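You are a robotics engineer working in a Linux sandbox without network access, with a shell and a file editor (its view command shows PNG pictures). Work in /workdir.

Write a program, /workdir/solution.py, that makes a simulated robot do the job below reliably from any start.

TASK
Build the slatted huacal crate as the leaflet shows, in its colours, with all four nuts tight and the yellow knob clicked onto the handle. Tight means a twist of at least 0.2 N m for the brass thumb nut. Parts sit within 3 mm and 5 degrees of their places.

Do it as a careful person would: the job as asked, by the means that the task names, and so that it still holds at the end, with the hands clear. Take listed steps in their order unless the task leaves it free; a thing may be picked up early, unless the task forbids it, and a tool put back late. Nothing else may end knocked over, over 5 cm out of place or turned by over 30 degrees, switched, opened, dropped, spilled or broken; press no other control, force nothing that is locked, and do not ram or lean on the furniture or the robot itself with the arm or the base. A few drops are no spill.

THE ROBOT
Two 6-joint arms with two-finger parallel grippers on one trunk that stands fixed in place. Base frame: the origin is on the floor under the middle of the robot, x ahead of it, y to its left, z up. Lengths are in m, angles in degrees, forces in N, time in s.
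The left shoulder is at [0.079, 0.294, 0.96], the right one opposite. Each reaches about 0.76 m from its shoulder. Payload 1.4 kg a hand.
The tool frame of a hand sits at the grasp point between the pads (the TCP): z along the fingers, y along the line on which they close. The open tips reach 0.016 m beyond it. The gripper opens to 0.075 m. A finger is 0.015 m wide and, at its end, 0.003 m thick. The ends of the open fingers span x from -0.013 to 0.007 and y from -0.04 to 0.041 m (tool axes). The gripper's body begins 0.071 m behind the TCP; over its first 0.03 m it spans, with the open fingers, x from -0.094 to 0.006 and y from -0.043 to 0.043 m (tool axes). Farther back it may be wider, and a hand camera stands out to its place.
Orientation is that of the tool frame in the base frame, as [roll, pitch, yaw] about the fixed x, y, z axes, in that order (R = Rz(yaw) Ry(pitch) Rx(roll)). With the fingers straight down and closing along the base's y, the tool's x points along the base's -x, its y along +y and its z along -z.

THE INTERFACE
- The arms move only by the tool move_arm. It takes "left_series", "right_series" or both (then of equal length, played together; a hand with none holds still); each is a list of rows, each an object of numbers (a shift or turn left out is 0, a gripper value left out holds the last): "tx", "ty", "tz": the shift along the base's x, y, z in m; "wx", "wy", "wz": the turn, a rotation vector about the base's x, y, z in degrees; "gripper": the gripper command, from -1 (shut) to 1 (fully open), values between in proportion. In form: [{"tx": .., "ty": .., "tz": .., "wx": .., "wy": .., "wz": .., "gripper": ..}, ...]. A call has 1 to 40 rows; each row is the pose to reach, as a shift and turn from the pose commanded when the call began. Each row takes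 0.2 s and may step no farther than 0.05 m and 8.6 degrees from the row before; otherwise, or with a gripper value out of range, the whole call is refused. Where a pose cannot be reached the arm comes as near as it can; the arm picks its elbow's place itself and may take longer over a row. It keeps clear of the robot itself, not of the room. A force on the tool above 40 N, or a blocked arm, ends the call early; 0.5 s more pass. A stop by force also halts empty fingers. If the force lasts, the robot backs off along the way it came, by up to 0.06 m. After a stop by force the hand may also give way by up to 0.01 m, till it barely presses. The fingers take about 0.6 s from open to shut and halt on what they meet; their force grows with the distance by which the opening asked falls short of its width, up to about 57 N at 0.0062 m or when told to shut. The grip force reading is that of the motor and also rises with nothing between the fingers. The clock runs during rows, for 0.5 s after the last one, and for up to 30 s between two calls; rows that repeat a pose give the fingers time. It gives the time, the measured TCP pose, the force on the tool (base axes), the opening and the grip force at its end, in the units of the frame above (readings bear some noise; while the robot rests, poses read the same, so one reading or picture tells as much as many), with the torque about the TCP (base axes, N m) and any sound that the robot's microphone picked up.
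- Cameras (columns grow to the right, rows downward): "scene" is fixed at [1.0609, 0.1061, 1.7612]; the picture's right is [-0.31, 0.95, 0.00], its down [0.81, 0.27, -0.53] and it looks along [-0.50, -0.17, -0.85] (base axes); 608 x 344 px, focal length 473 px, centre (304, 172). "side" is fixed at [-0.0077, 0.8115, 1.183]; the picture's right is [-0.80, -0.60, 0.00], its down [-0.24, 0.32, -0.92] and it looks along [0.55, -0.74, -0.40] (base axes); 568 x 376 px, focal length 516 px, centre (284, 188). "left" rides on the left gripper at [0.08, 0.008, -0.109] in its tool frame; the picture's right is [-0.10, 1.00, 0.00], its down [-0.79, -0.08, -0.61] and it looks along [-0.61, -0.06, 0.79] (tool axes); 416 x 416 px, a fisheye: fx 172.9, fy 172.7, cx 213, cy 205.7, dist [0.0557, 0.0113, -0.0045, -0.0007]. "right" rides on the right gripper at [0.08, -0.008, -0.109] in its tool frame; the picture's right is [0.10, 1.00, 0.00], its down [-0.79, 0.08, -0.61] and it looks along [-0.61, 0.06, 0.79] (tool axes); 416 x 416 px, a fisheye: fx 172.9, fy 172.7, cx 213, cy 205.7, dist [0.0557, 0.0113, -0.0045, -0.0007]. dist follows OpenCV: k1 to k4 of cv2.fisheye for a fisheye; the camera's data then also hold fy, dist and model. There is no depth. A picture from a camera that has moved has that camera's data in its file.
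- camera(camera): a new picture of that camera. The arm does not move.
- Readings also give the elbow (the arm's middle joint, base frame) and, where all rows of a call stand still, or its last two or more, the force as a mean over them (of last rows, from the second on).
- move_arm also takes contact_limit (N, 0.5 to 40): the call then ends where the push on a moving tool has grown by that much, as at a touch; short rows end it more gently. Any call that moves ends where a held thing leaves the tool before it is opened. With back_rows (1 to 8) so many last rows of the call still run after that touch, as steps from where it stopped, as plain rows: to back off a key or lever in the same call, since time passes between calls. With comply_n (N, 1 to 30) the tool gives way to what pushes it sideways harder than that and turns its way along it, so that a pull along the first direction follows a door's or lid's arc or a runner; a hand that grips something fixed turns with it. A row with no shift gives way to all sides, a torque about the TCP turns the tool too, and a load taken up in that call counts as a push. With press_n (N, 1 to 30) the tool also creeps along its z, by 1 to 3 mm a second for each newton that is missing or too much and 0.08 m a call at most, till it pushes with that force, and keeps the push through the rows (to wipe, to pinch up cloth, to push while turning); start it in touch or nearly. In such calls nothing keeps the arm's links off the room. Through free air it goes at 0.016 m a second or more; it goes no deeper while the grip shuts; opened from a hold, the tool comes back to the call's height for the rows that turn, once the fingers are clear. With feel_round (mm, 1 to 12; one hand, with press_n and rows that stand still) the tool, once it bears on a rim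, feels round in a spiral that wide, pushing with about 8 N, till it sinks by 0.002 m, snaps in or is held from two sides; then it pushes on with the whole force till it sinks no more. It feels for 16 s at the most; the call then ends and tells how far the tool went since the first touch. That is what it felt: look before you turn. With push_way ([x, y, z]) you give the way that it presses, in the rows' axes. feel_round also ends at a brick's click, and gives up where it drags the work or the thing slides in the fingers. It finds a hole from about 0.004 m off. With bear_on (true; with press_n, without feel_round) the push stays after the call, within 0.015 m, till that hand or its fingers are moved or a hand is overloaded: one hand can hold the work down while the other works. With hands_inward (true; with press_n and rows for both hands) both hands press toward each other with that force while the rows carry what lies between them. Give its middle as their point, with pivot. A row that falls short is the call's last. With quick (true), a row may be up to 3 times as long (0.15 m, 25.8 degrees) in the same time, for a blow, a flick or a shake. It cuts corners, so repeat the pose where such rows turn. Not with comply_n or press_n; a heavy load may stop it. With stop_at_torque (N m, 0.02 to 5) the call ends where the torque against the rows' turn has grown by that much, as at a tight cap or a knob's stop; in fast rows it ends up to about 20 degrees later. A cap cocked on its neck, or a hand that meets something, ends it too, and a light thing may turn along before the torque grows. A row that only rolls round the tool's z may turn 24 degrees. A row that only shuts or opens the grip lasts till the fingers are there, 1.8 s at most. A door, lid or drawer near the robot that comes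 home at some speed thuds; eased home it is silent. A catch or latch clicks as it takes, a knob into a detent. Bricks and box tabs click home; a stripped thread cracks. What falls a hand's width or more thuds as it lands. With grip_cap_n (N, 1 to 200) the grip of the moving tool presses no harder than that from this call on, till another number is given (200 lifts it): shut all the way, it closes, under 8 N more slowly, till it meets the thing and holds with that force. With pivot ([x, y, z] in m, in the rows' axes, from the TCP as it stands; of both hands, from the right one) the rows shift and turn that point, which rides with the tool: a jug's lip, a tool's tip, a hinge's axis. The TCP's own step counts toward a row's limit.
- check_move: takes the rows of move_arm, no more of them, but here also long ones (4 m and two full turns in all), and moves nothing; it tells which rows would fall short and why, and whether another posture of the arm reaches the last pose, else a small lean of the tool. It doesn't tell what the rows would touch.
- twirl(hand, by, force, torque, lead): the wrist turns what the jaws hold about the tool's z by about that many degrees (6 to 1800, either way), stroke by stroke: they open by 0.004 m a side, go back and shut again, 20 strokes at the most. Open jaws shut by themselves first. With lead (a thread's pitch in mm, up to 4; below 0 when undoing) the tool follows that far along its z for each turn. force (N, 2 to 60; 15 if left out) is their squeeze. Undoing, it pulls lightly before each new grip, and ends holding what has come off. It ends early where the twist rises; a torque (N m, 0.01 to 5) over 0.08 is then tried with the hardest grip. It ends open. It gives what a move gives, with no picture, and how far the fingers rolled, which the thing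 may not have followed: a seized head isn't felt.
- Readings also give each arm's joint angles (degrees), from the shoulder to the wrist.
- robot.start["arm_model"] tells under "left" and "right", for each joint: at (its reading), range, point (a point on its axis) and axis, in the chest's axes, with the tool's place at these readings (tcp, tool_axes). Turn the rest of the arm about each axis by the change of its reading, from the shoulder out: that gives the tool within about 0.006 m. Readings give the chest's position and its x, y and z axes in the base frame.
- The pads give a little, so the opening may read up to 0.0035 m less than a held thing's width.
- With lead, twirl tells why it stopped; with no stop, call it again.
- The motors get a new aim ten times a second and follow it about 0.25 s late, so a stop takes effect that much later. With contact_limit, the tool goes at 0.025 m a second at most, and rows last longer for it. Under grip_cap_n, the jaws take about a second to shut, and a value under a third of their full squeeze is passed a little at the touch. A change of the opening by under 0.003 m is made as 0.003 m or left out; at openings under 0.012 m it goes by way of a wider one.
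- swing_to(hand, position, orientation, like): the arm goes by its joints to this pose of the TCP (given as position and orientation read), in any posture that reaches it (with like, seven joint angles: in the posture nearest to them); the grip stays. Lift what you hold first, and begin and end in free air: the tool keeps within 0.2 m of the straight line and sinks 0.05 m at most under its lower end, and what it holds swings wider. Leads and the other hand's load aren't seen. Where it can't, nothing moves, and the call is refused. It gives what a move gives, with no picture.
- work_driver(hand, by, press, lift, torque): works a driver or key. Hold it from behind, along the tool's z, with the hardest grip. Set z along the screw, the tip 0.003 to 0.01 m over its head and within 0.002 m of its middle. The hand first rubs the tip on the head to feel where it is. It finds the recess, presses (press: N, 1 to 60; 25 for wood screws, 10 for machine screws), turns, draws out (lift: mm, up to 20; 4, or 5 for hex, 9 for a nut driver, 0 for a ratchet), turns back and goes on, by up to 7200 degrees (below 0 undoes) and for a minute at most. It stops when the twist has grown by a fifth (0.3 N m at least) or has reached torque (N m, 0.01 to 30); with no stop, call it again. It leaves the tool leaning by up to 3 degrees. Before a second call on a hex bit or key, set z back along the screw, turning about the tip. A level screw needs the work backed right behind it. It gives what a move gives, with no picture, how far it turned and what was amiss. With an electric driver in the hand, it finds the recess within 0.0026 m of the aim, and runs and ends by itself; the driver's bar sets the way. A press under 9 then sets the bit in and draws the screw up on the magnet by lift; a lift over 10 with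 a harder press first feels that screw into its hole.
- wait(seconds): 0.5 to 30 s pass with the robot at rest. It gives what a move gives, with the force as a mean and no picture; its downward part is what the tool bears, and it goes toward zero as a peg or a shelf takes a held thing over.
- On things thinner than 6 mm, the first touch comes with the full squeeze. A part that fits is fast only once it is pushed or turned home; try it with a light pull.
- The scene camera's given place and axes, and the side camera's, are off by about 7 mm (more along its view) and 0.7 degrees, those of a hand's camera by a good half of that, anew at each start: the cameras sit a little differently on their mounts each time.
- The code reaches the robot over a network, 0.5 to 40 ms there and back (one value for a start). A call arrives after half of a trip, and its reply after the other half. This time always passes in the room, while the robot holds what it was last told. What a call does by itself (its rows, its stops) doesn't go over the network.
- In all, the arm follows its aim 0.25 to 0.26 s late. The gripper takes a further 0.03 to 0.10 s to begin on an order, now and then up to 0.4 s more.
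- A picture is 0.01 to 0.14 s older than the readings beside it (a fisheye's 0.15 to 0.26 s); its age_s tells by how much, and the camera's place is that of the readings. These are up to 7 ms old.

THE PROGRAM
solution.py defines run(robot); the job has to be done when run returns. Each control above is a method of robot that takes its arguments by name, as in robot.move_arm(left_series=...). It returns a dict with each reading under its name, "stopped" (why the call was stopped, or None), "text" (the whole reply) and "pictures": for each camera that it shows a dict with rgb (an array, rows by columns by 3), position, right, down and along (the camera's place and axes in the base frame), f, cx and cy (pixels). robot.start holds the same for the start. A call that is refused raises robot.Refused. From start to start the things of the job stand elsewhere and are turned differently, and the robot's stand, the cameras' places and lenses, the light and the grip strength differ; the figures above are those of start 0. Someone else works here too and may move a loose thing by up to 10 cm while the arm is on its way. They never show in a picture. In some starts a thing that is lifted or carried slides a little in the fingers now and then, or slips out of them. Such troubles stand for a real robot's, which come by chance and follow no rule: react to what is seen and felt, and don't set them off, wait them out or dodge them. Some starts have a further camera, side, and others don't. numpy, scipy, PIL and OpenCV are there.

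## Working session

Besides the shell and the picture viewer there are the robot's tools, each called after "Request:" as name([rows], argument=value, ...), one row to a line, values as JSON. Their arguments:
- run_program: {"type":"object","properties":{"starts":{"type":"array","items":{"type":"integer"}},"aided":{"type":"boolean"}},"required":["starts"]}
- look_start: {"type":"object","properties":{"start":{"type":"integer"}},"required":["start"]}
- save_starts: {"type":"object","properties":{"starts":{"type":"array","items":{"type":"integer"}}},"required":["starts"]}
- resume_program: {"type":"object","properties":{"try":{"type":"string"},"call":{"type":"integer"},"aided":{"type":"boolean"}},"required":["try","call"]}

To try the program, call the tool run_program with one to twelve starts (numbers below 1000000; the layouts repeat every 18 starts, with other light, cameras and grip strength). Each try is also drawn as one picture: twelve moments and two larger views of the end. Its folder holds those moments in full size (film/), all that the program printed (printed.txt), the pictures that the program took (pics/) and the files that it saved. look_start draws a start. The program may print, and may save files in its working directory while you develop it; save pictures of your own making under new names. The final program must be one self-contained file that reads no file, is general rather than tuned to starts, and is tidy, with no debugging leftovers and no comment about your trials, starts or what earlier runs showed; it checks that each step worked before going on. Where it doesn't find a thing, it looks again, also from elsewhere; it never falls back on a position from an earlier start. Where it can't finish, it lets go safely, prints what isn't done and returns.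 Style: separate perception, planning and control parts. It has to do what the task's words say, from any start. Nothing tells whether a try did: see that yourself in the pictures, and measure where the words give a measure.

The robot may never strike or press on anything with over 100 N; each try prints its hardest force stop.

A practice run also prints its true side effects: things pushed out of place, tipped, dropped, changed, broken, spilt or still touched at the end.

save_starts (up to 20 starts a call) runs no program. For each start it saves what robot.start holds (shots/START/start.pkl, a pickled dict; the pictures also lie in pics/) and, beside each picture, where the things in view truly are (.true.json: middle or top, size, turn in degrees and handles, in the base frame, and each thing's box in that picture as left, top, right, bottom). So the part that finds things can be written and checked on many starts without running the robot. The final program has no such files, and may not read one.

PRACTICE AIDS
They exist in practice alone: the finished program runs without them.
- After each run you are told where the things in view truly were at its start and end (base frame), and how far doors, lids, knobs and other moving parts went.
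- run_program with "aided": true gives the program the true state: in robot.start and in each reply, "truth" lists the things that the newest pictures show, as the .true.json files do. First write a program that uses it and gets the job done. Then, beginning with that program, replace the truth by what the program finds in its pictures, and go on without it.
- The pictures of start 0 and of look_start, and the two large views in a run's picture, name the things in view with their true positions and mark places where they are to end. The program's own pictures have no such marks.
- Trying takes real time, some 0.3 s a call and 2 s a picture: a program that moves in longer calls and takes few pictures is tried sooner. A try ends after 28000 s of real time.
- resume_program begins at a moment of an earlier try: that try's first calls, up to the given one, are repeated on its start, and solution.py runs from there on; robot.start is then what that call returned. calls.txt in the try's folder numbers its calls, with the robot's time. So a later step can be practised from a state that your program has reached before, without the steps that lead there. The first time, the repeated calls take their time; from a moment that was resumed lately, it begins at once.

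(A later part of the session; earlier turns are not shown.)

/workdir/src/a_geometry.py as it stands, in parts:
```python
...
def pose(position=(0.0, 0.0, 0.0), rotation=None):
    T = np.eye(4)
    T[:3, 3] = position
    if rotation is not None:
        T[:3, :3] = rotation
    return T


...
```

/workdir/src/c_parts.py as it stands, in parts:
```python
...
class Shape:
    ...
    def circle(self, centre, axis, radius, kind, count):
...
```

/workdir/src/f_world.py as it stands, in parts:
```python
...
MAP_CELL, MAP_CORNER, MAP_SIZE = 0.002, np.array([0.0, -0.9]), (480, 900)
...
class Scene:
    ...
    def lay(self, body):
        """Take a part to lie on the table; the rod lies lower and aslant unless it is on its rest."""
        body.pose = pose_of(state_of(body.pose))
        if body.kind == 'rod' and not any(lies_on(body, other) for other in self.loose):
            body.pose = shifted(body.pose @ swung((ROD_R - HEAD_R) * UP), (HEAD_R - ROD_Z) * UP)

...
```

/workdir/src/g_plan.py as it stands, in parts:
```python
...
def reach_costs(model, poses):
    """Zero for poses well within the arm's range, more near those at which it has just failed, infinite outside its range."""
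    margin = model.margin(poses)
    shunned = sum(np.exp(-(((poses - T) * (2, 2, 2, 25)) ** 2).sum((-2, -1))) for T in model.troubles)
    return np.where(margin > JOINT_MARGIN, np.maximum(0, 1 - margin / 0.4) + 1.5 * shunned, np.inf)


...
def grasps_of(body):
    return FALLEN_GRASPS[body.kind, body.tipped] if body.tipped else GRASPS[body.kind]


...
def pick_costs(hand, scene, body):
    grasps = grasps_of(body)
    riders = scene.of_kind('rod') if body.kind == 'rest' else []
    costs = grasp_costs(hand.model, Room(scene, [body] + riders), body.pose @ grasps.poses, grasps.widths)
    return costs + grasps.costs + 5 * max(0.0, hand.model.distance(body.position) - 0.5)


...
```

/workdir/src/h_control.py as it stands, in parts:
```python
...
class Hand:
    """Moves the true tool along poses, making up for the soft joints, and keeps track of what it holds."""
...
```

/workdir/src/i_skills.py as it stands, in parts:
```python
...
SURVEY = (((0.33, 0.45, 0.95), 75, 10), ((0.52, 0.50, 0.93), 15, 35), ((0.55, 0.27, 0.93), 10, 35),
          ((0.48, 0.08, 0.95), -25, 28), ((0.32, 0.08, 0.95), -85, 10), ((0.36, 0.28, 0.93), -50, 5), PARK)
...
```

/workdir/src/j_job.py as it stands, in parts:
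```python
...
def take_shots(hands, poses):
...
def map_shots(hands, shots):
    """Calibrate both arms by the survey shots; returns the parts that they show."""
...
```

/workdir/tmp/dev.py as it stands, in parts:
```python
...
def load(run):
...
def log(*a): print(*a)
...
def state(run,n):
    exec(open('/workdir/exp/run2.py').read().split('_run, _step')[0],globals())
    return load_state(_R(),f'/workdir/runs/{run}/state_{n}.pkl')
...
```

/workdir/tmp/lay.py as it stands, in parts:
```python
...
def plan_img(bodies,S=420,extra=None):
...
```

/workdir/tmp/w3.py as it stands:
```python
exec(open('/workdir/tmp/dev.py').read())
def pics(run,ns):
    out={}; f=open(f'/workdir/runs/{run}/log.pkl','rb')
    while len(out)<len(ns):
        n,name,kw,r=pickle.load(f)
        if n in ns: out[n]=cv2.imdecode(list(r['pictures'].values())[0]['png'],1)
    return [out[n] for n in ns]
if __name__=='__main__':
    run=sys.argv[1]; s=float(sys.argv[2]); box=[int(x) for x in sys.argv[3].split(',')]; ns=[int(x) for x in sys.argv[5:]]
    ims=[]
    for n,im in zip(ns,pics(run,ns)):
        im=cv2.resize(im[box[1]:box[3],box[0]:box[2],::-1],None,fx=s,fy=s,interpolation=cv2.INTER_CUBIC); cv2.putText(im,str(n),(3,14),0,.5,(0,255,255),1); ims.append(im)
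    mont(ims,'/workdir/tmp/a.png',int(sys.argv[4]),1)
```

```bash
cd /workdir; sed -n 1,80p runs/030_start60/dev.txt | cut -c1-170; echo ...; sed -n 640,660p runs/030_start60/dev.txt | cut -c1-170; cat tmp/dev.py; cat tmp/lay.py
```

```text
== step call 28 cpu 15 t 32.5
pick right rest [0.355 0.16  0.74 ] grasp -0.07 18.0 True t 32.5
    look 31 [-0.5 -0.9 -1.1] 0.26  flo264/326 *res103/117
    look 34 [-0.3  0.1 -0.3] 0.26  flo209/266 *res89/111
    at [0.8 0.4 0.7]
    width 0.0392 0.04
put right rest [ 0.42 -0.26  0.74] 75.0
    look 47 [-1.1  0.3 -0.6] 0.21 
      load 30/52 30/52 [ 3.2 -0.   0.1] [-0.  -0.   0.2]
    look 53 [0.1 0.6 0.8] 0.25  *res104/115
== step call 53 cpu 17 t 78.5
  cannot shift nut
pick right blue [ 0.36  -0.139  0.74 ] grasp 0.0 18.0 True t 78.5
    look 55 [-0.8 -0.1 -1.1] 0.13  *blu95/113
    look 58 [-0.2 -0.1 -0.5] 0.1  *blu94/113
    at [-0.2 -0.4 -0.2]
    width 0.0133 0.014
put right blue [ 0.48 -0.28  0.74] 75.0
    look 68 [-0.6  0.1  0.4] 0.15 
      load 71/82 71/82 [-0.3  0.2  0. ] [-0. -0. -0.]
    look 74 [0.2 0.5 0.7] 0.16  *blu78/107
== step call 74 cpu 19 t 100.5
  cannot shift nut
pick right blue [ 0.441 -0.05   0.74 ] grasp 0.0 18.0 True t 100.5
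    look 76 [-0.6  0.6  0.4] 0.17  flo151/203 *blu92/111
    look 78 [-0.8 -0.6 -0.5] 0.17  flo121/160 *blu86/112
    at [-0.9 -0.3 -0.4]
    width 0.0137 0.014
put right blue [ 0.56 -0.36  0.74] -60.0
    look 88 [ 1.1 -1.4 -1.2] 0.14  flo0/0
      load 75/85 75/85 [-0.1  0.1 -0. ] [0.  0.  0.1]
    look 94 [-1.1  0.7  1.8] 0.16  flo0/0 rod9/22 *blu93/110
== step call 94 cpu 21 t 126.7
  cannot shift nut
pull left [0.449 0.18  0.818] [-0.0849 -0.0849  0.    ] from [0.5427 0.1171 3.1291] to [0.4769 0.0888 3.6615] t 15.8
    look 97 [ 1.  -0.9 -0.2] 0.13  *flo296/366
    look 99 [-0.  -0.  -0.4] 0.1  *flo283/351
    look 109 [-1.3  0.8  0.8] 0.1  *flo343/411
    now [ 0.4743  0.0988 -2.5755]
== step call 109 cpu 23 t 147.9
  cannot shift nut
pull left [0.521 0.202 0.818] [-0.1545 -0.0414  0.    ] from [ 0.4743  0.0988 -2.5755] to [ 0.3993  0.052  -1.8568] t 147.9
    look 111 [-0.1 -0.2  0.3] 0.2  *flo327/380
    look 113 [ 1.1  1.  -1.4] 0.36  *flo318/380
      refound nut [0.2826 0.0172 0.74  ] [array([0.2719, 0.0065, 0.74  ])]
    look 124 [-0.8  0.1  1.6] 0.17  *flo311/365
    now [ 0.387   0.0564 -1.9827]
== step call 124 cpu 24 t 167.6
  cannot shift nut
pull left [0.368 0.168 0.818] [-0.0424 -0.0424  0.    ] from [ 0.387   0.0564 -1.9827] to [ 0.3726  0.0225 -1.7234] t 167.6
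    look 126 [ 0.5 -0.4 -1. ] 0.2  *flo315/363
    look 129 [ 0.3  0.1 -0. ] 0.14  *flo293/347
    look 140 [-1.4  1.6 -0.2] 0.1  *flo109/393 nut10/55
    now [ 0.3675  0.0227 -1.7952]
== step call 140 cpu 26 t 186.1
  cannot shift nut
pull right [ 0.407 -0.084  0.818] [0.0283 0.0283 0.    ] from [ 0.3675  0.0227 -1.7952] to [ 0.3767  0.0419 -1.6091] t 130.4
      refound floor [0.3589 0.02   0.74  ] [array([0.3587, 0.0201, 0.74  ])]
      refound nut [0.2716 0.0058 0.74  ] [array([0.2628, 0.0054, 0.74  ])]
    look 143 [-0.2 -0.  -0.2] 0.05  *flo340/399
    look 145 [ 0.2  0.1 -0.2] 0.07  *flo349/408
      refound floor [0.3786 0.0411 0.74  ] [array([0.3707, 0.036 , 0.74  ])]
    look 157 [-0.1 -0.5  0.1] 0.14  *flo350/415
    now [ 0.3711  0.0358 -1.7763]
== step call 157 cpu 28 t 209.1
pull right [ 0.412 -0.07   0.818] [0.0241 0.0065 0.    ] from [ 0.3711  0.0358 -1.7763] to [ 0.3827  0.0364 -1.654 ] t 209.1
    look 159 [1.2 1.  0.4] 0.09  *flo351/420
    look 162 [0.2 0.3 0.2] 0.1  *flo337/403
    look 173 [-0.  -0.4  0.1] 0.17  *flo350/411
    now [ 0.3815  0.0359 -1.7188]
== step call 173 cpu 28 t 226.5
  cannot shift nut
pull left [0.334 0.139 0.818] [-0.0241 -0.0065  0.    ] from [ 0.3815  0.0359 -1.7188] to [ 0.3695  0.0359 -1.5979] t 190.8
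    look 177 [ 0.3 -0.2 -0.1] 0.17  *flo308/350
    look 179 [-0.   0.3 -0.1] 0.16  *flo285/332
    look 188 [ 0.2 -0.2  0.3] 0.25  *flo312/370
    now [ 0.3682  0.037  -1.6042]
== step call 188 cpu 30 t 247.9
  cannot shift nut
pick right short [ 0.335 -0.325  0.74 ] grasp 0.014 10.0 True t 231.0
...
    stroke 216 w 0.0263 [-1.1  0.7 -0.3] [-0.05  0.03  0.03]  [362.7  24.5 -88.5] 1617.5 
    look 1120 [ 0.1  0.1 -0. ] 0.46  *flo400/815 nut16/40
    stroke 216 w 0.0245 [-2.  -0.9 -0.2] [0.04 0.09 0.02]  [363.2  23.8 -88.4] 1633.7 
    look 1128 [ 0.1 -0.5  0.3] 0.43  *flo413/814 nut16/40
    stroke 216 w 0.0245 [-2.4  0.2  0.1] [-0.01 -0.02  0.08]  [364.1  23.3 -88.2] 1648.4 
    look 1135 [ 0.  -0.1 -0.1] 0.47  *flo403/817 nut16/40
    stroke 216 w 0.0245 [-1.3  0.9  0.6] [ 0.   -0.06  0.05]  [364.4  23.9 -87.9] 1663.0 
    look 1142 [ 0.  -0.3  0.1] 0.53  *flo376/814 nut16/40
    stroke 216 w 0.0245 [ 0.3 -0.6  0.4] [0.14 0.05 0.01]  [364.8  23.9 -88.4] 1676.4 
    look 1149 [ 0.  -0.5  0.2] 0.57  *flo359/807 nut16/40
    stroke 216 w 0.0245 [ 0.3 -1.3 -0.3] [0.13 0.1  0.05]  [365.4  24.4 -88.4] 1689.9 
    look 1156 [ 0.1 -0.2  0.1] 0.55  *flo357/805 nut16/38
    stroke 217 w 0.0245 [-2.5  1.4 -0.2] [-0.08 -0.04  0.04]  [366.1  24.  -88.6] 1702.9 
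    look 1163 [ 0.1 -0.8  0.3] 0.63  *flo362/806 nut16/40
    stroke 205 w 0.0248 [ 1.  -1.6  1. ] [0.09 0.11 0.01] stopped in row 7 (left hand): the torque grew by the amount  [367.7  24.9 -88.6] 1717.1 
    lift 0.00028292034730782007
== step call 1170 cpu 94 t 1719.1
SETBACK 1170 no nut part is within reach
== step call 1171 cpu 94 t 1721.2
SETBACK 1171 no nut part is within reach
== step call 1172 cpu 95 t 1723.2
import pickle, glob, json, sys, time, os
os.environ.setdefault('OPENBLAS_NUM_THREADS','1')
for f in sorted(glob.glob('/workdir/src/[a-z]_*.py')): exec(compile(open(f).read(),f,'exec'))
sys.path.insert(0,'/workdir/tmp'); from mont import mont
np.set_printoptions(precision=3,suppress=True,linewidth=170)
def load(run):
    out=[]; f=open(f'/workdir/runs/{run}/log.pkl','rb')
    while True:
        try: out.append(pickle.load(f))
        except EOFError: break
    files=sorted(glob.glob(f'/workdir/runs/{run}/pics/*.png')); cams={}
    for p in files: cams.setdefault(p.split('_')[-1][:-4],[]).append(p)
    last=None
    for e in out:
        n,name,kw,r=e[:4]
        if 'left_position' in r: last=r
        r['last']=last
        for c,p in r.get('pictures',{}).items():
            if 'png' in p: p['rgb']=cv2.imdecode(p['png'],1)
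            else: p['file']=cams[c].pop(0); p['rgb']=cv2.imread(p['file'])[...,::-1]
    return out
def rp(r,side): return pose(r[side+'_position'],Rotation.from_euler('xyz',r[side+'_orientation'],degrees=True).as_matrix())
def truth_bodies(s):
    th={}
    for f in glob.glob(f'/workdir/shots/{s%18}/pics/*.true.json'):
        for t in json.load(open(f))['things']: th[(t['name'],tuple(t['centre']))]=t
    out=[]
    for t in th.values():
        k={'huacal':'floor','wooden':'rod'}.get(t['name'].split()[0],t['name'].split()[0]); yaw=t['yaw']-(90 if k=='rod' else 0)
        out.append(Body(k,pose([*t['centre'][:2],TABLE_Z],rot_z(np.radians(yaw)))))
    return out
def draw(view,E,s=3,box=None):
    im=cv2.resize(np.clip(view.rgb[...,::-1],0,255).astype(np.uint8),None,fx=s,fy=s,interpolation=cv2.INTER_CUBIC)
    if E is not None and len(E.owner):
        uv=view.pixels(E.points()); m=np.abs(E.equations()[0]) if hasattr(E,'found') else np.zeros(len(uv))
        for i,p in enumerate(uv):
            ok=(E.found[i] and m[i]<1) if hasattr(E,'found') else True
            cv2.circle(im,tuple(np.rint(((p+.5)*s-.5)*4).astype(int)),4,(255,0,255) if ok else (0,255,255),-1,cv2.LINE_AA,2)
    if box is not None: im=im[int(box[1]*s):int(box[3]*s),int(box[0]*s):int(box[2]*s)]
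    return im
def crude_mask(v):
    dark=(v.rgb.max(2)<75)&(np.ptp(v.rgb,axis=2)<22); dark[:172]=0; dark[:, :90]=0; dark[:,345:]=0
    dark=cv2.morphologyEx(dark.astype(np.uint8),cv2.MORPH_OPEN,np.ones((3,3))); dark[272:,90:345]=1
    v.usable[cv2.dilate(dark,np.ones((5,5)))>0]=0
def log(*a): print(*a)
class _R:
    n=0; start={'time_s':0}
def state(run,n):
    exec(open('/workdir/exp/run2.py').read().split('_run, _step')[0],globals())
    return load_state(_R(),f'/workdir/runs/{run}/state_{n}.pkl')
def view_at(L,n,hand):
    e=[e for e in L if e[0]==n][0]; hand.reading=e[3]['last']
    v=View(e[3]['pictures'][hand.side]); v.pose=hand.tool@hand.mount; hide_gripper(v,hand.tool,hand.opening); return v
def wire(im,v,body,s,box,col):
    p,_,_=edge_points(body,v.pose[:3,3])
    for u in v.pixels(apply(body.pose,p)): cv2.circle(im,tuple(np.rint(((u-box[:2]+.5)*s-.5)*4).astype(int)),5,col,-1,cv2.LINE_AA,2)
exec(open('/workdir/tmp/dev.py').read())
def plan_img(bodies,S=420,extra=None):
    im=np.full((int(.68*S),int(1.44*S),3),235,np.uint8)
    px=lambda p:np.rint(np.c_[(.72-np.atleast_2d(p)[:,1])*S,(.84-np.atleast_2d(p)[:,0])*S]).astype(np.int32)
    for y in(.3,-.3):
        for r in(.455,.585): cv2.circle(im,tuple(px([.06,y])[0]),int(r*S),(200,200,200),1)
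    for b in bodies:
        for c,h,col in b.shape.boxes:
            q=px(apply(b.pose,c+h*np.array([[1,1,0],[1,-1,0],[-1,-1,0],[-1,1,0]]))); cv2.fillPoly(im,[q],col[::-1]); cv2.polylines(im,[q],1,(0,0,0),1)
        for c,ax,r,h,col,_ in b.shape.cylinders:
            a=px(apply(b.pose,[c-ax*h,c+ax*h])); cv2.line(im,tuple(a[0]),tuple(a[1]),col[::-1],max(1,int(2*r*S)))
    if extra: extra(im,px)
    return im
if __name__=='__main__':
    ims=[]
    for s in range(18):
        B=truth_bodies(s); B.insert(0,Body('rest',[b for b in B if b.kind=='rod'][0].pose))
        im=plan_img(B); cv2.putText(im,'%d (%d)'%(s,len(B)),(3,14),0,.5,(0,0,0),1); ims.append(im)
    mont(ims,'/workdir/tmp/a.png',3,1)
```

View /workdir/runs/030_start60/film.png

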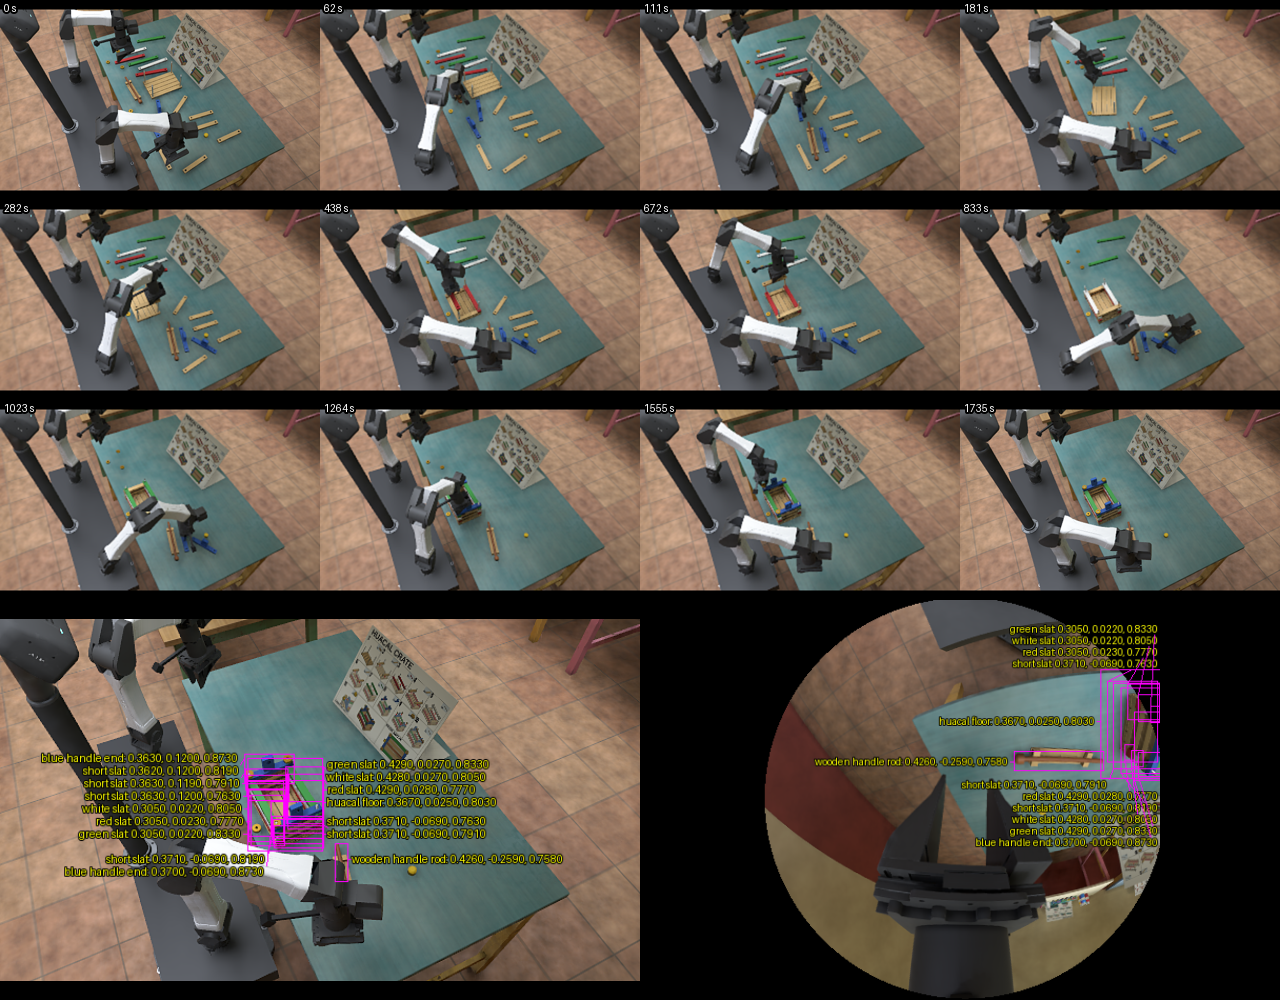

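```bash
cd /workdir; cat > tmp/r1.py <<'E'
exec(open('/workdir/tmp/dev.py').read())
exec(open('/workdir/tmp/lay.py').read().split("if __name__")[0].split('\n',1)[1])
run,n=sys.argv[1],int(sys.argv[2]); J=state(run,n); sc=J.scene
print('station',J.station)
for b in sc.loose:
    if b.kind in sys.argv[3:]:
        print(b.kind,b.position,[ (h.side,pick_costs(h,sc,b).min().round(2), np.isfinite(reach_costs(h.model,b.pose@grasps_of(b).poses)).sum()) for h in J.hands])
S=800
def extra(im,px):
    ij=np.argwhere(sc.clutter); P=ij*MAP_CELL+MAP_CORNER
    for p in px(P): cv2.circle(im,tuple(p),1,(0,0,255),-1)
    e=sc.table&~(cv2.erode(sc.table.astype(np.uint8),np.ones((3,3)))>0)
    for p in px(np.argwhere(e)*MAP_CELL+MAP_CORNER): cv2.circle(im,tuple(p),1,(0,100,0),-1)
cv2.imwrite('/workdir/tmp/a.png',plan_img(sc.bodies,S,extra))
E
python3 tmp/r1.py 030_start60 53 nut
```

```text
station [0.37  0.035 1.571]
nut [0.283 0.017 0.74 ] [('left', np.float64(inf), np.int64(99)), ('right', np.float64(inf), np.int64(99))]
nut [0.364 0.374 0.74 ] [('left', np.float64(0.0), np.int64(98)), ('right', np.float64(inf), np.int64(0))]
nut [0.392 0.533 0.74 ] [('left', np.float64(0.0), np.int64(99)), ('right', np.float64(inf), np.int64(0))]
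nut [0.292 0.464 0.74 ] [('left', np.float64(0.0), np.int64(98)), ('right', np.float64(inf), np.int64(0))]
```

View /workdir/tmp/a.png

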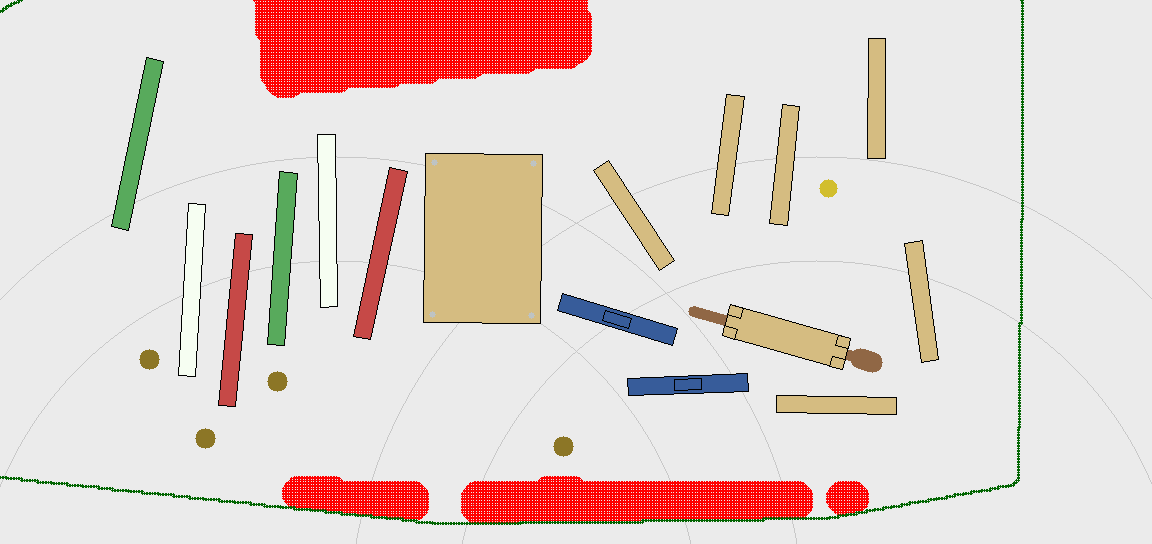

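```bash
cd /workdir; cat tmp/replay.py; nproc; free -g | head -2
```

```text
"""replay a run with its own solution.py; record the state before each look"""
import os,sys,pickle,time
os.environ.setdefault('OPENBLAS_NUM_THREADS','1')
import cv2, numpy as np
run=sys.argv[1]; d=f'/workdir/bench/{run}'; os.makedirs(d,exist_ok=True); os.chdir(d)
f=open(f'/workdir/runs/{run}/log.pkl','rb')
class End(BaseException): pass
def nxt():
    try: n,name,kw,r=pickle.load(f)
    except EOFError: raise End()
    for p in r.get('pictures',{}).values(): p['rgb']=cv2.imdecode(p.pop('png'),1)
    return name,r
class Robot:
    class Refused(Exception): pass
    def __init__(s): s.start=nxt()[1]; s.n=0
    def __getattr__(s,name):
        def call(**kw):
            k,r=nxt(); s.n+=1
            if k!=name: print('diverged',s.n,k,name); raise End()
            return r
        return call
G={'__name__':'sol'}; exec(compile(open(f'/workdir/runs/{run}/solution.py').read(),'sol','exec'),G)
G['Rec']=lambda r:r; G['dump_state']=lambda *a:None
out=[]; look=G['Scene'].look
def rec(self,hand,focus=None):
    B=self.bodies; fr=sys._getframe(1); chain=[]
    while fr and len(chain)<6: chain.append(fr.f_code.co_name); fr=fr.f_back
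    out.append(dict(n=hand.robot.n+1,side=hand.side,focus=B.index(focus) if focus in B else None,errors=hand.model.errors.copy(),drift=hand.model.drift.copy(),mount=hand.mount,
        reading={k:v for k,v in hand.reading.items() if k not in('pictures','text','truth')},load=[(B.index(b),T.copy()) for b,T in hand.load],bodies=[(b.kind,b.pose.copy()) for b in B],parts=list(self.crate.parts),chain=chain))
    v=look(self,hand,focus); out[-1].update(after=(hand.tool,self.crate.pose.copy(),[b.pose.copy() for b,_ in hand.load])); return v
G['Scene'].look=rec
try: G['run'](Robot())
except End: pass
pickle.dump(out,open('looks.pkl','wb')); print(run,len(out),out[-1]['n'],time.process_time())
2
               total        used        free      shared  buff/cache   available
Mem:               3           0           3           0           0           3
```

```bash
cd /workdir; cat > tmp/sv.py <<'E'
exec(open('/workdir/tmp/dev.py').read())
def robot_of(run):
    f=open(f'/workdir/runs/{run}/log.pkl','rb')
    def nxt():
        n,name,kw,r=pickle.load(f)
        for p in r.get('pictures',{}).values(): p['rgb']=cv2.imdecode(p.pop('png'),1)
        return name,r
    class Robot:
        class Refused(Exception): pass
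        def __init__(s): s.start=nxt()[1]; s.n=0
        def __getattr__(s,name):
            def call(**kw):
                k,r=nxt(); s.n+=1; assert k==name; return r
            return call
    return Robot()
if __name__=='__main__':
  os.makedirs('/workdir/bench/sv',exist_ok=True)
  for run in sys.argv[1:]:
    R=robot_of(run); hands=[Hand(R,s) for s in('left','right')]
    shots=take_shots(hands,SURVEY); bodies=map_shots(hands,shots)
    pickle.dump(([vars(s.view) for s in shots],[(b.kind,b.pose) for b in bodies]),open(f'/workdir/bench/sv/{run}.pkl','wb')); print(run,len(bodies),flush=True)
E
(python3 tmp/sv.py $(cd runs; ls -d 030_* 029_*) > tmp/sv.out 2>&1 &); sed -n 45,83p runs/030_start64/dev.txt | cut -c1-170; echo ...; sed -n 280,356p runs/030_start64/dev.txt | cut -c1-200
```

```text
    now [0.3709 0.0328 1.4833]
== step call 135 cpu 24 t 194.7
pick left nut [0.249 0.132 0.74 ] grasp 0.0 0.0 True t 194.7
    look 137 [1.1 1.4 0.6] 0.13  flo231/260 *nut49/54
    look 139 [-1.   0.3 -0. ] 0.1  flo192/236 *nut30/55
    at [-0.5 -0.7  0.8]
    width 0.0252 0.026
put left nut [0.34 0.4  0.74] -30.0
SETBACK 148 the left arm was stopped: stopped in row 4 (left hand): the held thing left the tool; the commanded pose is now the measured one
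  lost nut
    look 150 [0.9 0.9 0.3] 0.15  flo290/333 nut16/48 nut21/51
      found nut [0.2216 0.1381 0.74  ] tipped 1 unsure True
== step call 151 cpu 26 t 214.0
inspect nut [0.2216 0.1381 0.74  ] left
    look 153 [-0.8  2.2 -0. ] 0.2  flo148/181
      found nut [0.2161 0.131  0.74  ] tipped 2 unsure False
== step call 153 cpu 28 t 216.1
pick left nut [0.216 0.131 0.74 ] grasp 0.0 32.0 True t 216.1
    look 156 [-0.2  0.2  0.5] 0.29  flo286/349 *nut16/40
    look 159 [ 0.1 -0.   0.2] 0.35  flo259/325 *nut16/40
    at [-0.2 -1.8 -1.7]
    width 0.0259 0.026
put left nut [0.346 0.397 0.753] -120.0
    look 171 [ 1.8  0.5 -0.1] 0.29 
inspect nut [0.3503 0.3966 0.74  ] left
    look 179 [-0.9  0.2 -0.1] 0.16  flo53/68
      found nut [0.3459 0.4046 0.74  ] tipped 1 unsure False
== step call 179 cpu 30 t 256.1
pull left [0.443 0.123 0.818] [-0.0104  0.006   0.    ] from [0.372  0.0343 1.4782] to [0.367  0.0363 1.5373] t 256.1
    look 181 [-0.8  0.8 -0.2] 0.06  *flo358/400
    look 183 [ 0.6 -0.4  0.2] 0.08  *flo311/364
    look 193 [-0.7  0.6 -0.6] 0.05  *flo347/401
    now [0.3679 0.0332 1.5067]
== step call 193 cpu 30 t 273.1
pick right short [ 0.538 -0.211  0.74 ] grasp 0.0 25.0 True t 178.6
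    look 196 [ 0.7 -0.3  0.1] 0.12  flo7/9 *sho109/110
    look 199 [-1.3  0.7 -0.2] 0.16  flo0/0 *sho105/110
    at [-0.2  0.2  0. ]
    width 0.0211 0.022
...
    look 462 [-0.1 -0.7  0.3] 0.09  *flo477/692
== step call 462 cpu 48 t 672.8
pick right short [ 0.551 -0.113  0.74 ] grasp 0.014 18.0 True t 570.4
    look 465 [-0.2 -1.5  0.2] 0.08  flo11/21 *sho109/110
    look 468 [ 0.8  0.1 -0.1] 0.13  flo0/0 *sho106/110
    at [ 0.5 -0.4  1.4]
    width 0.0211 0.022
thread right short [-0.095  0.     0.072] t 693.6
      by colour [ 0.012 -0.012 -0.04 ]
      refound blue [ 0.3565 -0.1823  0.74  ] [array([ 0.33  , -0.3032,  0.74  ]), array([ 0.3654, -0.1744,  0.74  ])]
      refound blue [ 0.3225 -0.3147  0.74  ] [array([ 0.3305, -0.3034,  0.74  ])]
    look 480 [ 1.  -4.7  5.4] 0.69  *flo365/668
      load 45/63 45/63 [-0.2 -0.  -0. ] [0.  0.  0.1]
SETBACK 480 the floor part is not where it was
== step call 480 cpu 49 t 697.0
put right short [ 0.24  -0.08   0.742] 90.0
      gone blue [ 0.365 -0.174  0.74 ]
    look 483 [-0.3  3.7 -2.8] 0.13  flo183/626
      load 69/78 69/78 [ 0.1 -0.  -0.1] [-0.   0.  -0.1]
    look 490 [-0.6 -2.2  2.4] 0.16  flo200/561 *sho108/110
== step call 490 cpu 52 t 712.7
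pick right short [ 0.243 -0.08   0.74 ] grasp 0.0 18.0 True t 712.7
    look 492 [-0.1 -0.2  0.4] 0.05  flo191/535 *sho109/110
    look 494 [-0.  -0.1  0.3] 0.24  flo177/462 *sho102/110
    at [-0.1 -0.3  0.1]
    width 0.0211 0.022
thread right short [-0.095  0.     0.072] t 724.4
      refound blue [ 0.3303 -0.3038  0.74  ] [array([ 0.3236, -0.3164,  0.74  ]), array([ 0.3581, -0.1835,  0.74  ])]
    look 504 [ 0.4  1.  -0. ] 0.13  *flo389/709
      load 51/70 51/70 [ 0.   0.1 -0.2] [0. 0. 0.]
      found blue [ 0.358  -0.1834  0.74  ] tipped 0 unsure False
    over [-1.1  3.1 23.  -1.1  1.2 22.8]
    look 507 [-1.3  0.2  0.7] 0.1  *flo400/716
      load 52/69 52/69 [ 0.   0.  -0.1] [-0.  0. -0.]
    over [ 0.8 -0.4  2.6  0.8  0.4  2.3]
    look 510 [-0.  -0.7  0.2] 0.07  *flo389/708
      load 54/69 54/69 [ 0.1 -0.  -0.1] [-0. -0. -0.]
    over [-0.   0.5 -0.7 -0.   0.4 -1. ]
    peck [0. 0.] [ 1.5  1.3 -0.   1.5  1.5 -1.1] [-0.1  0.   7. ]
    look 513 [ 0.5 -0.  -0.1] 0.1  *flo400/709
      load 54/69 54/69 [ 0.   0.  -0.1] [ 0. -0.  0.]
    over [-0.2  0.2  0.7 -0.2  0.2  0.9]
    peck [1.8 0. ] [ 3.   1.6  0.8  3.   1.7 -1. ] [ 0.  -0.7  7.7]
    peck [-1.8  0. ] [-2.5 -0.6 -8.6 -2.5 -0.4 -8.3] [ 0.5 -1.   0.3]
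    down 0 [-12.4 -12.1] [1. 1. 0.]
    led 0.0 [-1.  -0.7  2.2 -1.  -1.2  2.5]
      by colour [0.    0.012 0.   ]
    look 525 [ 1.  -0.5  0.3] 0.12  *flo601/859
== step call 525 cpu 55 t 764.0
pick right short [ 0.682 -0.371  0.74 ] grasp 0.0 39.0 True t 764.0
    look 527 [-1.2 -2.2  0.4] 0.13  flo0/0 *sho109/110
    look 529 [ 0.7  0.5 -0.4] 0.16  flo0/0 *sho108/110
    at [-0.5  0.2  0.9]
    width 0.0211 0.022
thread right short [0.095 0.    0.072] t 779.9
    look 542 [-1.  -1.  -1.2] 0.23  *flo388/631
      load 45/52 45/52 [ 0.4  0.  -0. ] [-0. -0. -0.]
    over [ 1.3 -2.1 16.5  1.3 -3.1 17.5]
    look 545 [-0.3  0.6  1. ] 0.21  *flo373/606
      load 43/51 43/51 [ 0.1  0.  -0. ] [ 0.  0. -0.]
    over [ 1.4 -1.4  6.5  1.5 -0.8  5.8]
    look 548 [0.  0.2 0.4] 0.15  *flo372/605
      load 39/52 39/52 [ 0.  0. -0.] [ 0. -0.  0.]
    over [ 0.8  0.7 -0.9  0.8  0.3 -1.2]
    look 551 [ 0.3  0.2 -0.2] 0.22  *flo381/614
      load 40/52 40/52 [-0.1 -0.   0. ] [-0. -0.  0.]
    over [-0.3 -0.7 -3.3 -0.3 -0.6 -3.2]
    peck [0. 0.] [ -0.5   0.8  -9.9  -0.5   0.9 -10.2] [-0.6  1.4  0.1]
    down 0 [-10.1 -10.4] [-0. -1.  1.]
    led 0.0 [-0.8 -0.3  3.1 -0.8 -0.6  2.7]
    look 559 [-0.3  0.1  0.3] 0.16  *flo421/691
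== step call 559 cpu 56 t 811.0
pick left green [0.43  0.336 0.74 ] grasp 0.005 18.0 True t 677.1
    look 563 [ 1.2  0.4 -0.4] 0.07  flo197/279 *gre124/136 nut17/44
    look 565 [-0.5 -0.4  0.7] 0.06  flo125/216 *gre128/136 nut11/42
    at [-0.6  0.2 -0.5]
    width 0.0211 0.022
```

View /workdir/runs/030_start64/film.png

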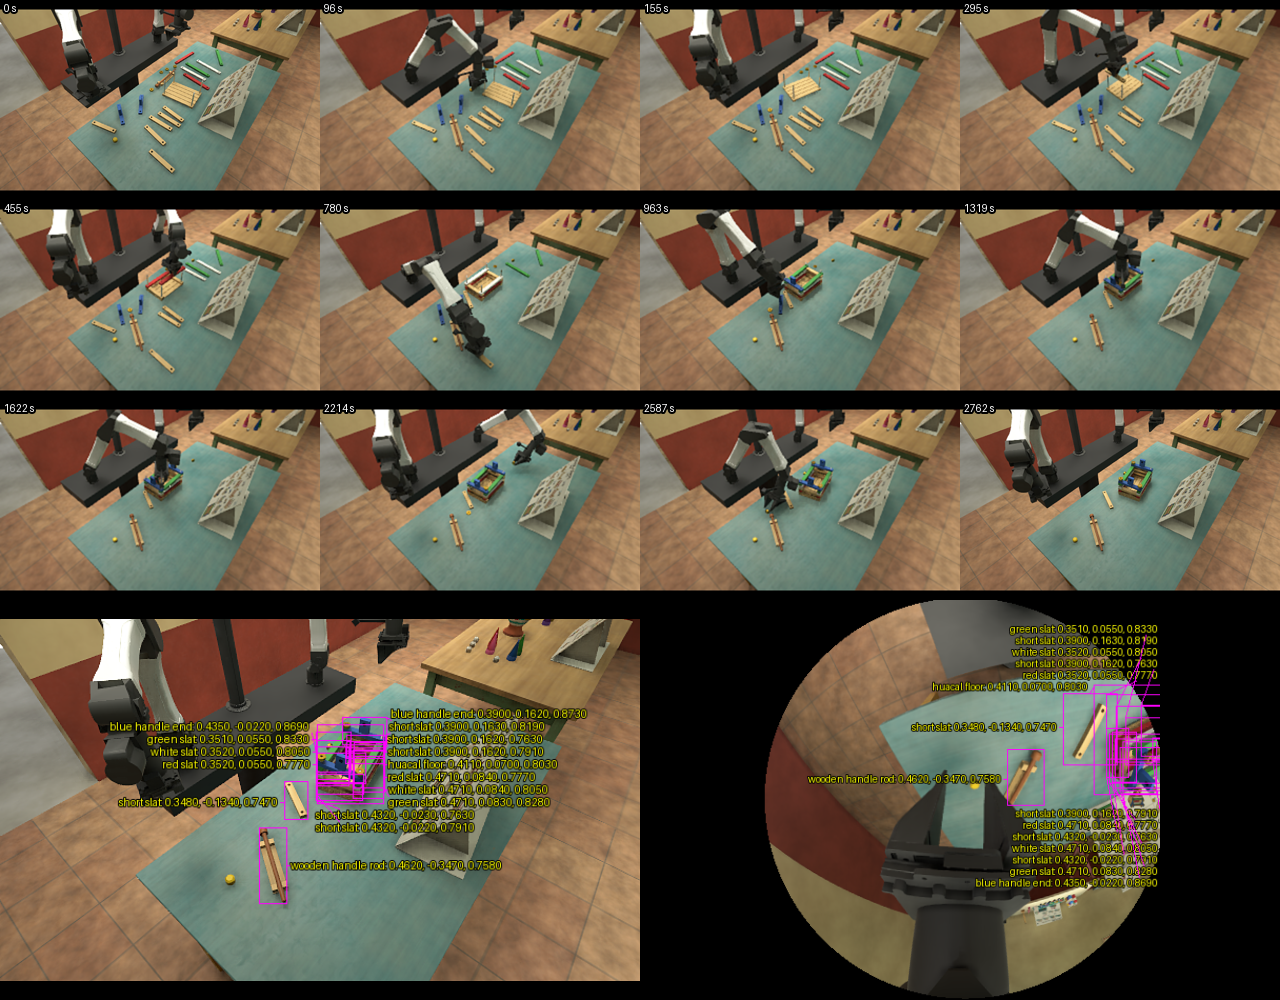

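```bash
cd /workdir; python3 tmp/w3.py 030_start64 1.2 0,0,416,416 4 480 504 525 527 542 548 551 559 2>&1 | tail -3; (python3 tmp/replay.py 030_start64 > tmp/rp64.out 2>&1; python3 tmp/replay.py 030_start66 > tmp/rp66.out 2>&1) & sleep 1; cat tmp/sv.out; cat tmp/dr.py
```

```text
exec(open('/workdir/tmp/dev.py').read())
def drops():
    if os.path.exists('/workdir/tmp/drops_all.pkl'): return pickle.load(open('/workdir/tmp/drops_all.pkl','rb'))
    out=[]
    for d in sorted(glob.glob('/workdir/runs/028_start*'),key=lambda d:int(d.split('start')[-1])):
        L={e[0]:e for e in load(os.path.basename(d))}; k=-1
        for e in pickle.load(open(d+'/drops.pkl','rb')):
            k+=e['tag']=='far'; e['id']='%s.%d'%(d.split('start')[-1],k); e['pic']={a:b for a,b in L[e['n']][3]['pictures'][e['side']].items() if a!='png'}; out.append(e)
    pickle.dump(out,open('/workdir/tmp/drops_all.pkl','wb')); return out
def vw(e):
    v=View(e['pic']); v.pose=e['pose'].copy(); hide_gripper(v,e['tool'],e['opening']); return v
def crop(e,v,r,s):
    u=np.rint(v.pixels(e['p']+0.008*UP)).astype(int); im=np.pad(np.clip(v.rgb,0,255).astype(np.uint8),((r,r),(r,r),(0,0)))[u[1]:u[1]+2*r,u[0]:u[0]+2*r,::-1]
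    im=cv2.resize(im,None,fx=s,fy=s,interpolation=cv2.INTER_CUBIC); cv2.putText(im,e['id'],(2,11),0,.4,(0,255,255),1); return im,u-r
if __name__=='__main__':
    D=drops(); seen=set(); ims=[]
    for kind in('nut','knob'):
      for e in D:
        if e['kind']==kind and e['tag']=='near' and e['id'] not in seen: seen.add(e['id']); ims.append(crop(e,vw(e),26,2.6)[0])
    print(len(ims),sum(e['tag']=='far' and e['kind'] in ROUND for e in D)); mont(ims,'/workdir/tmp/a.png',9,1)
```

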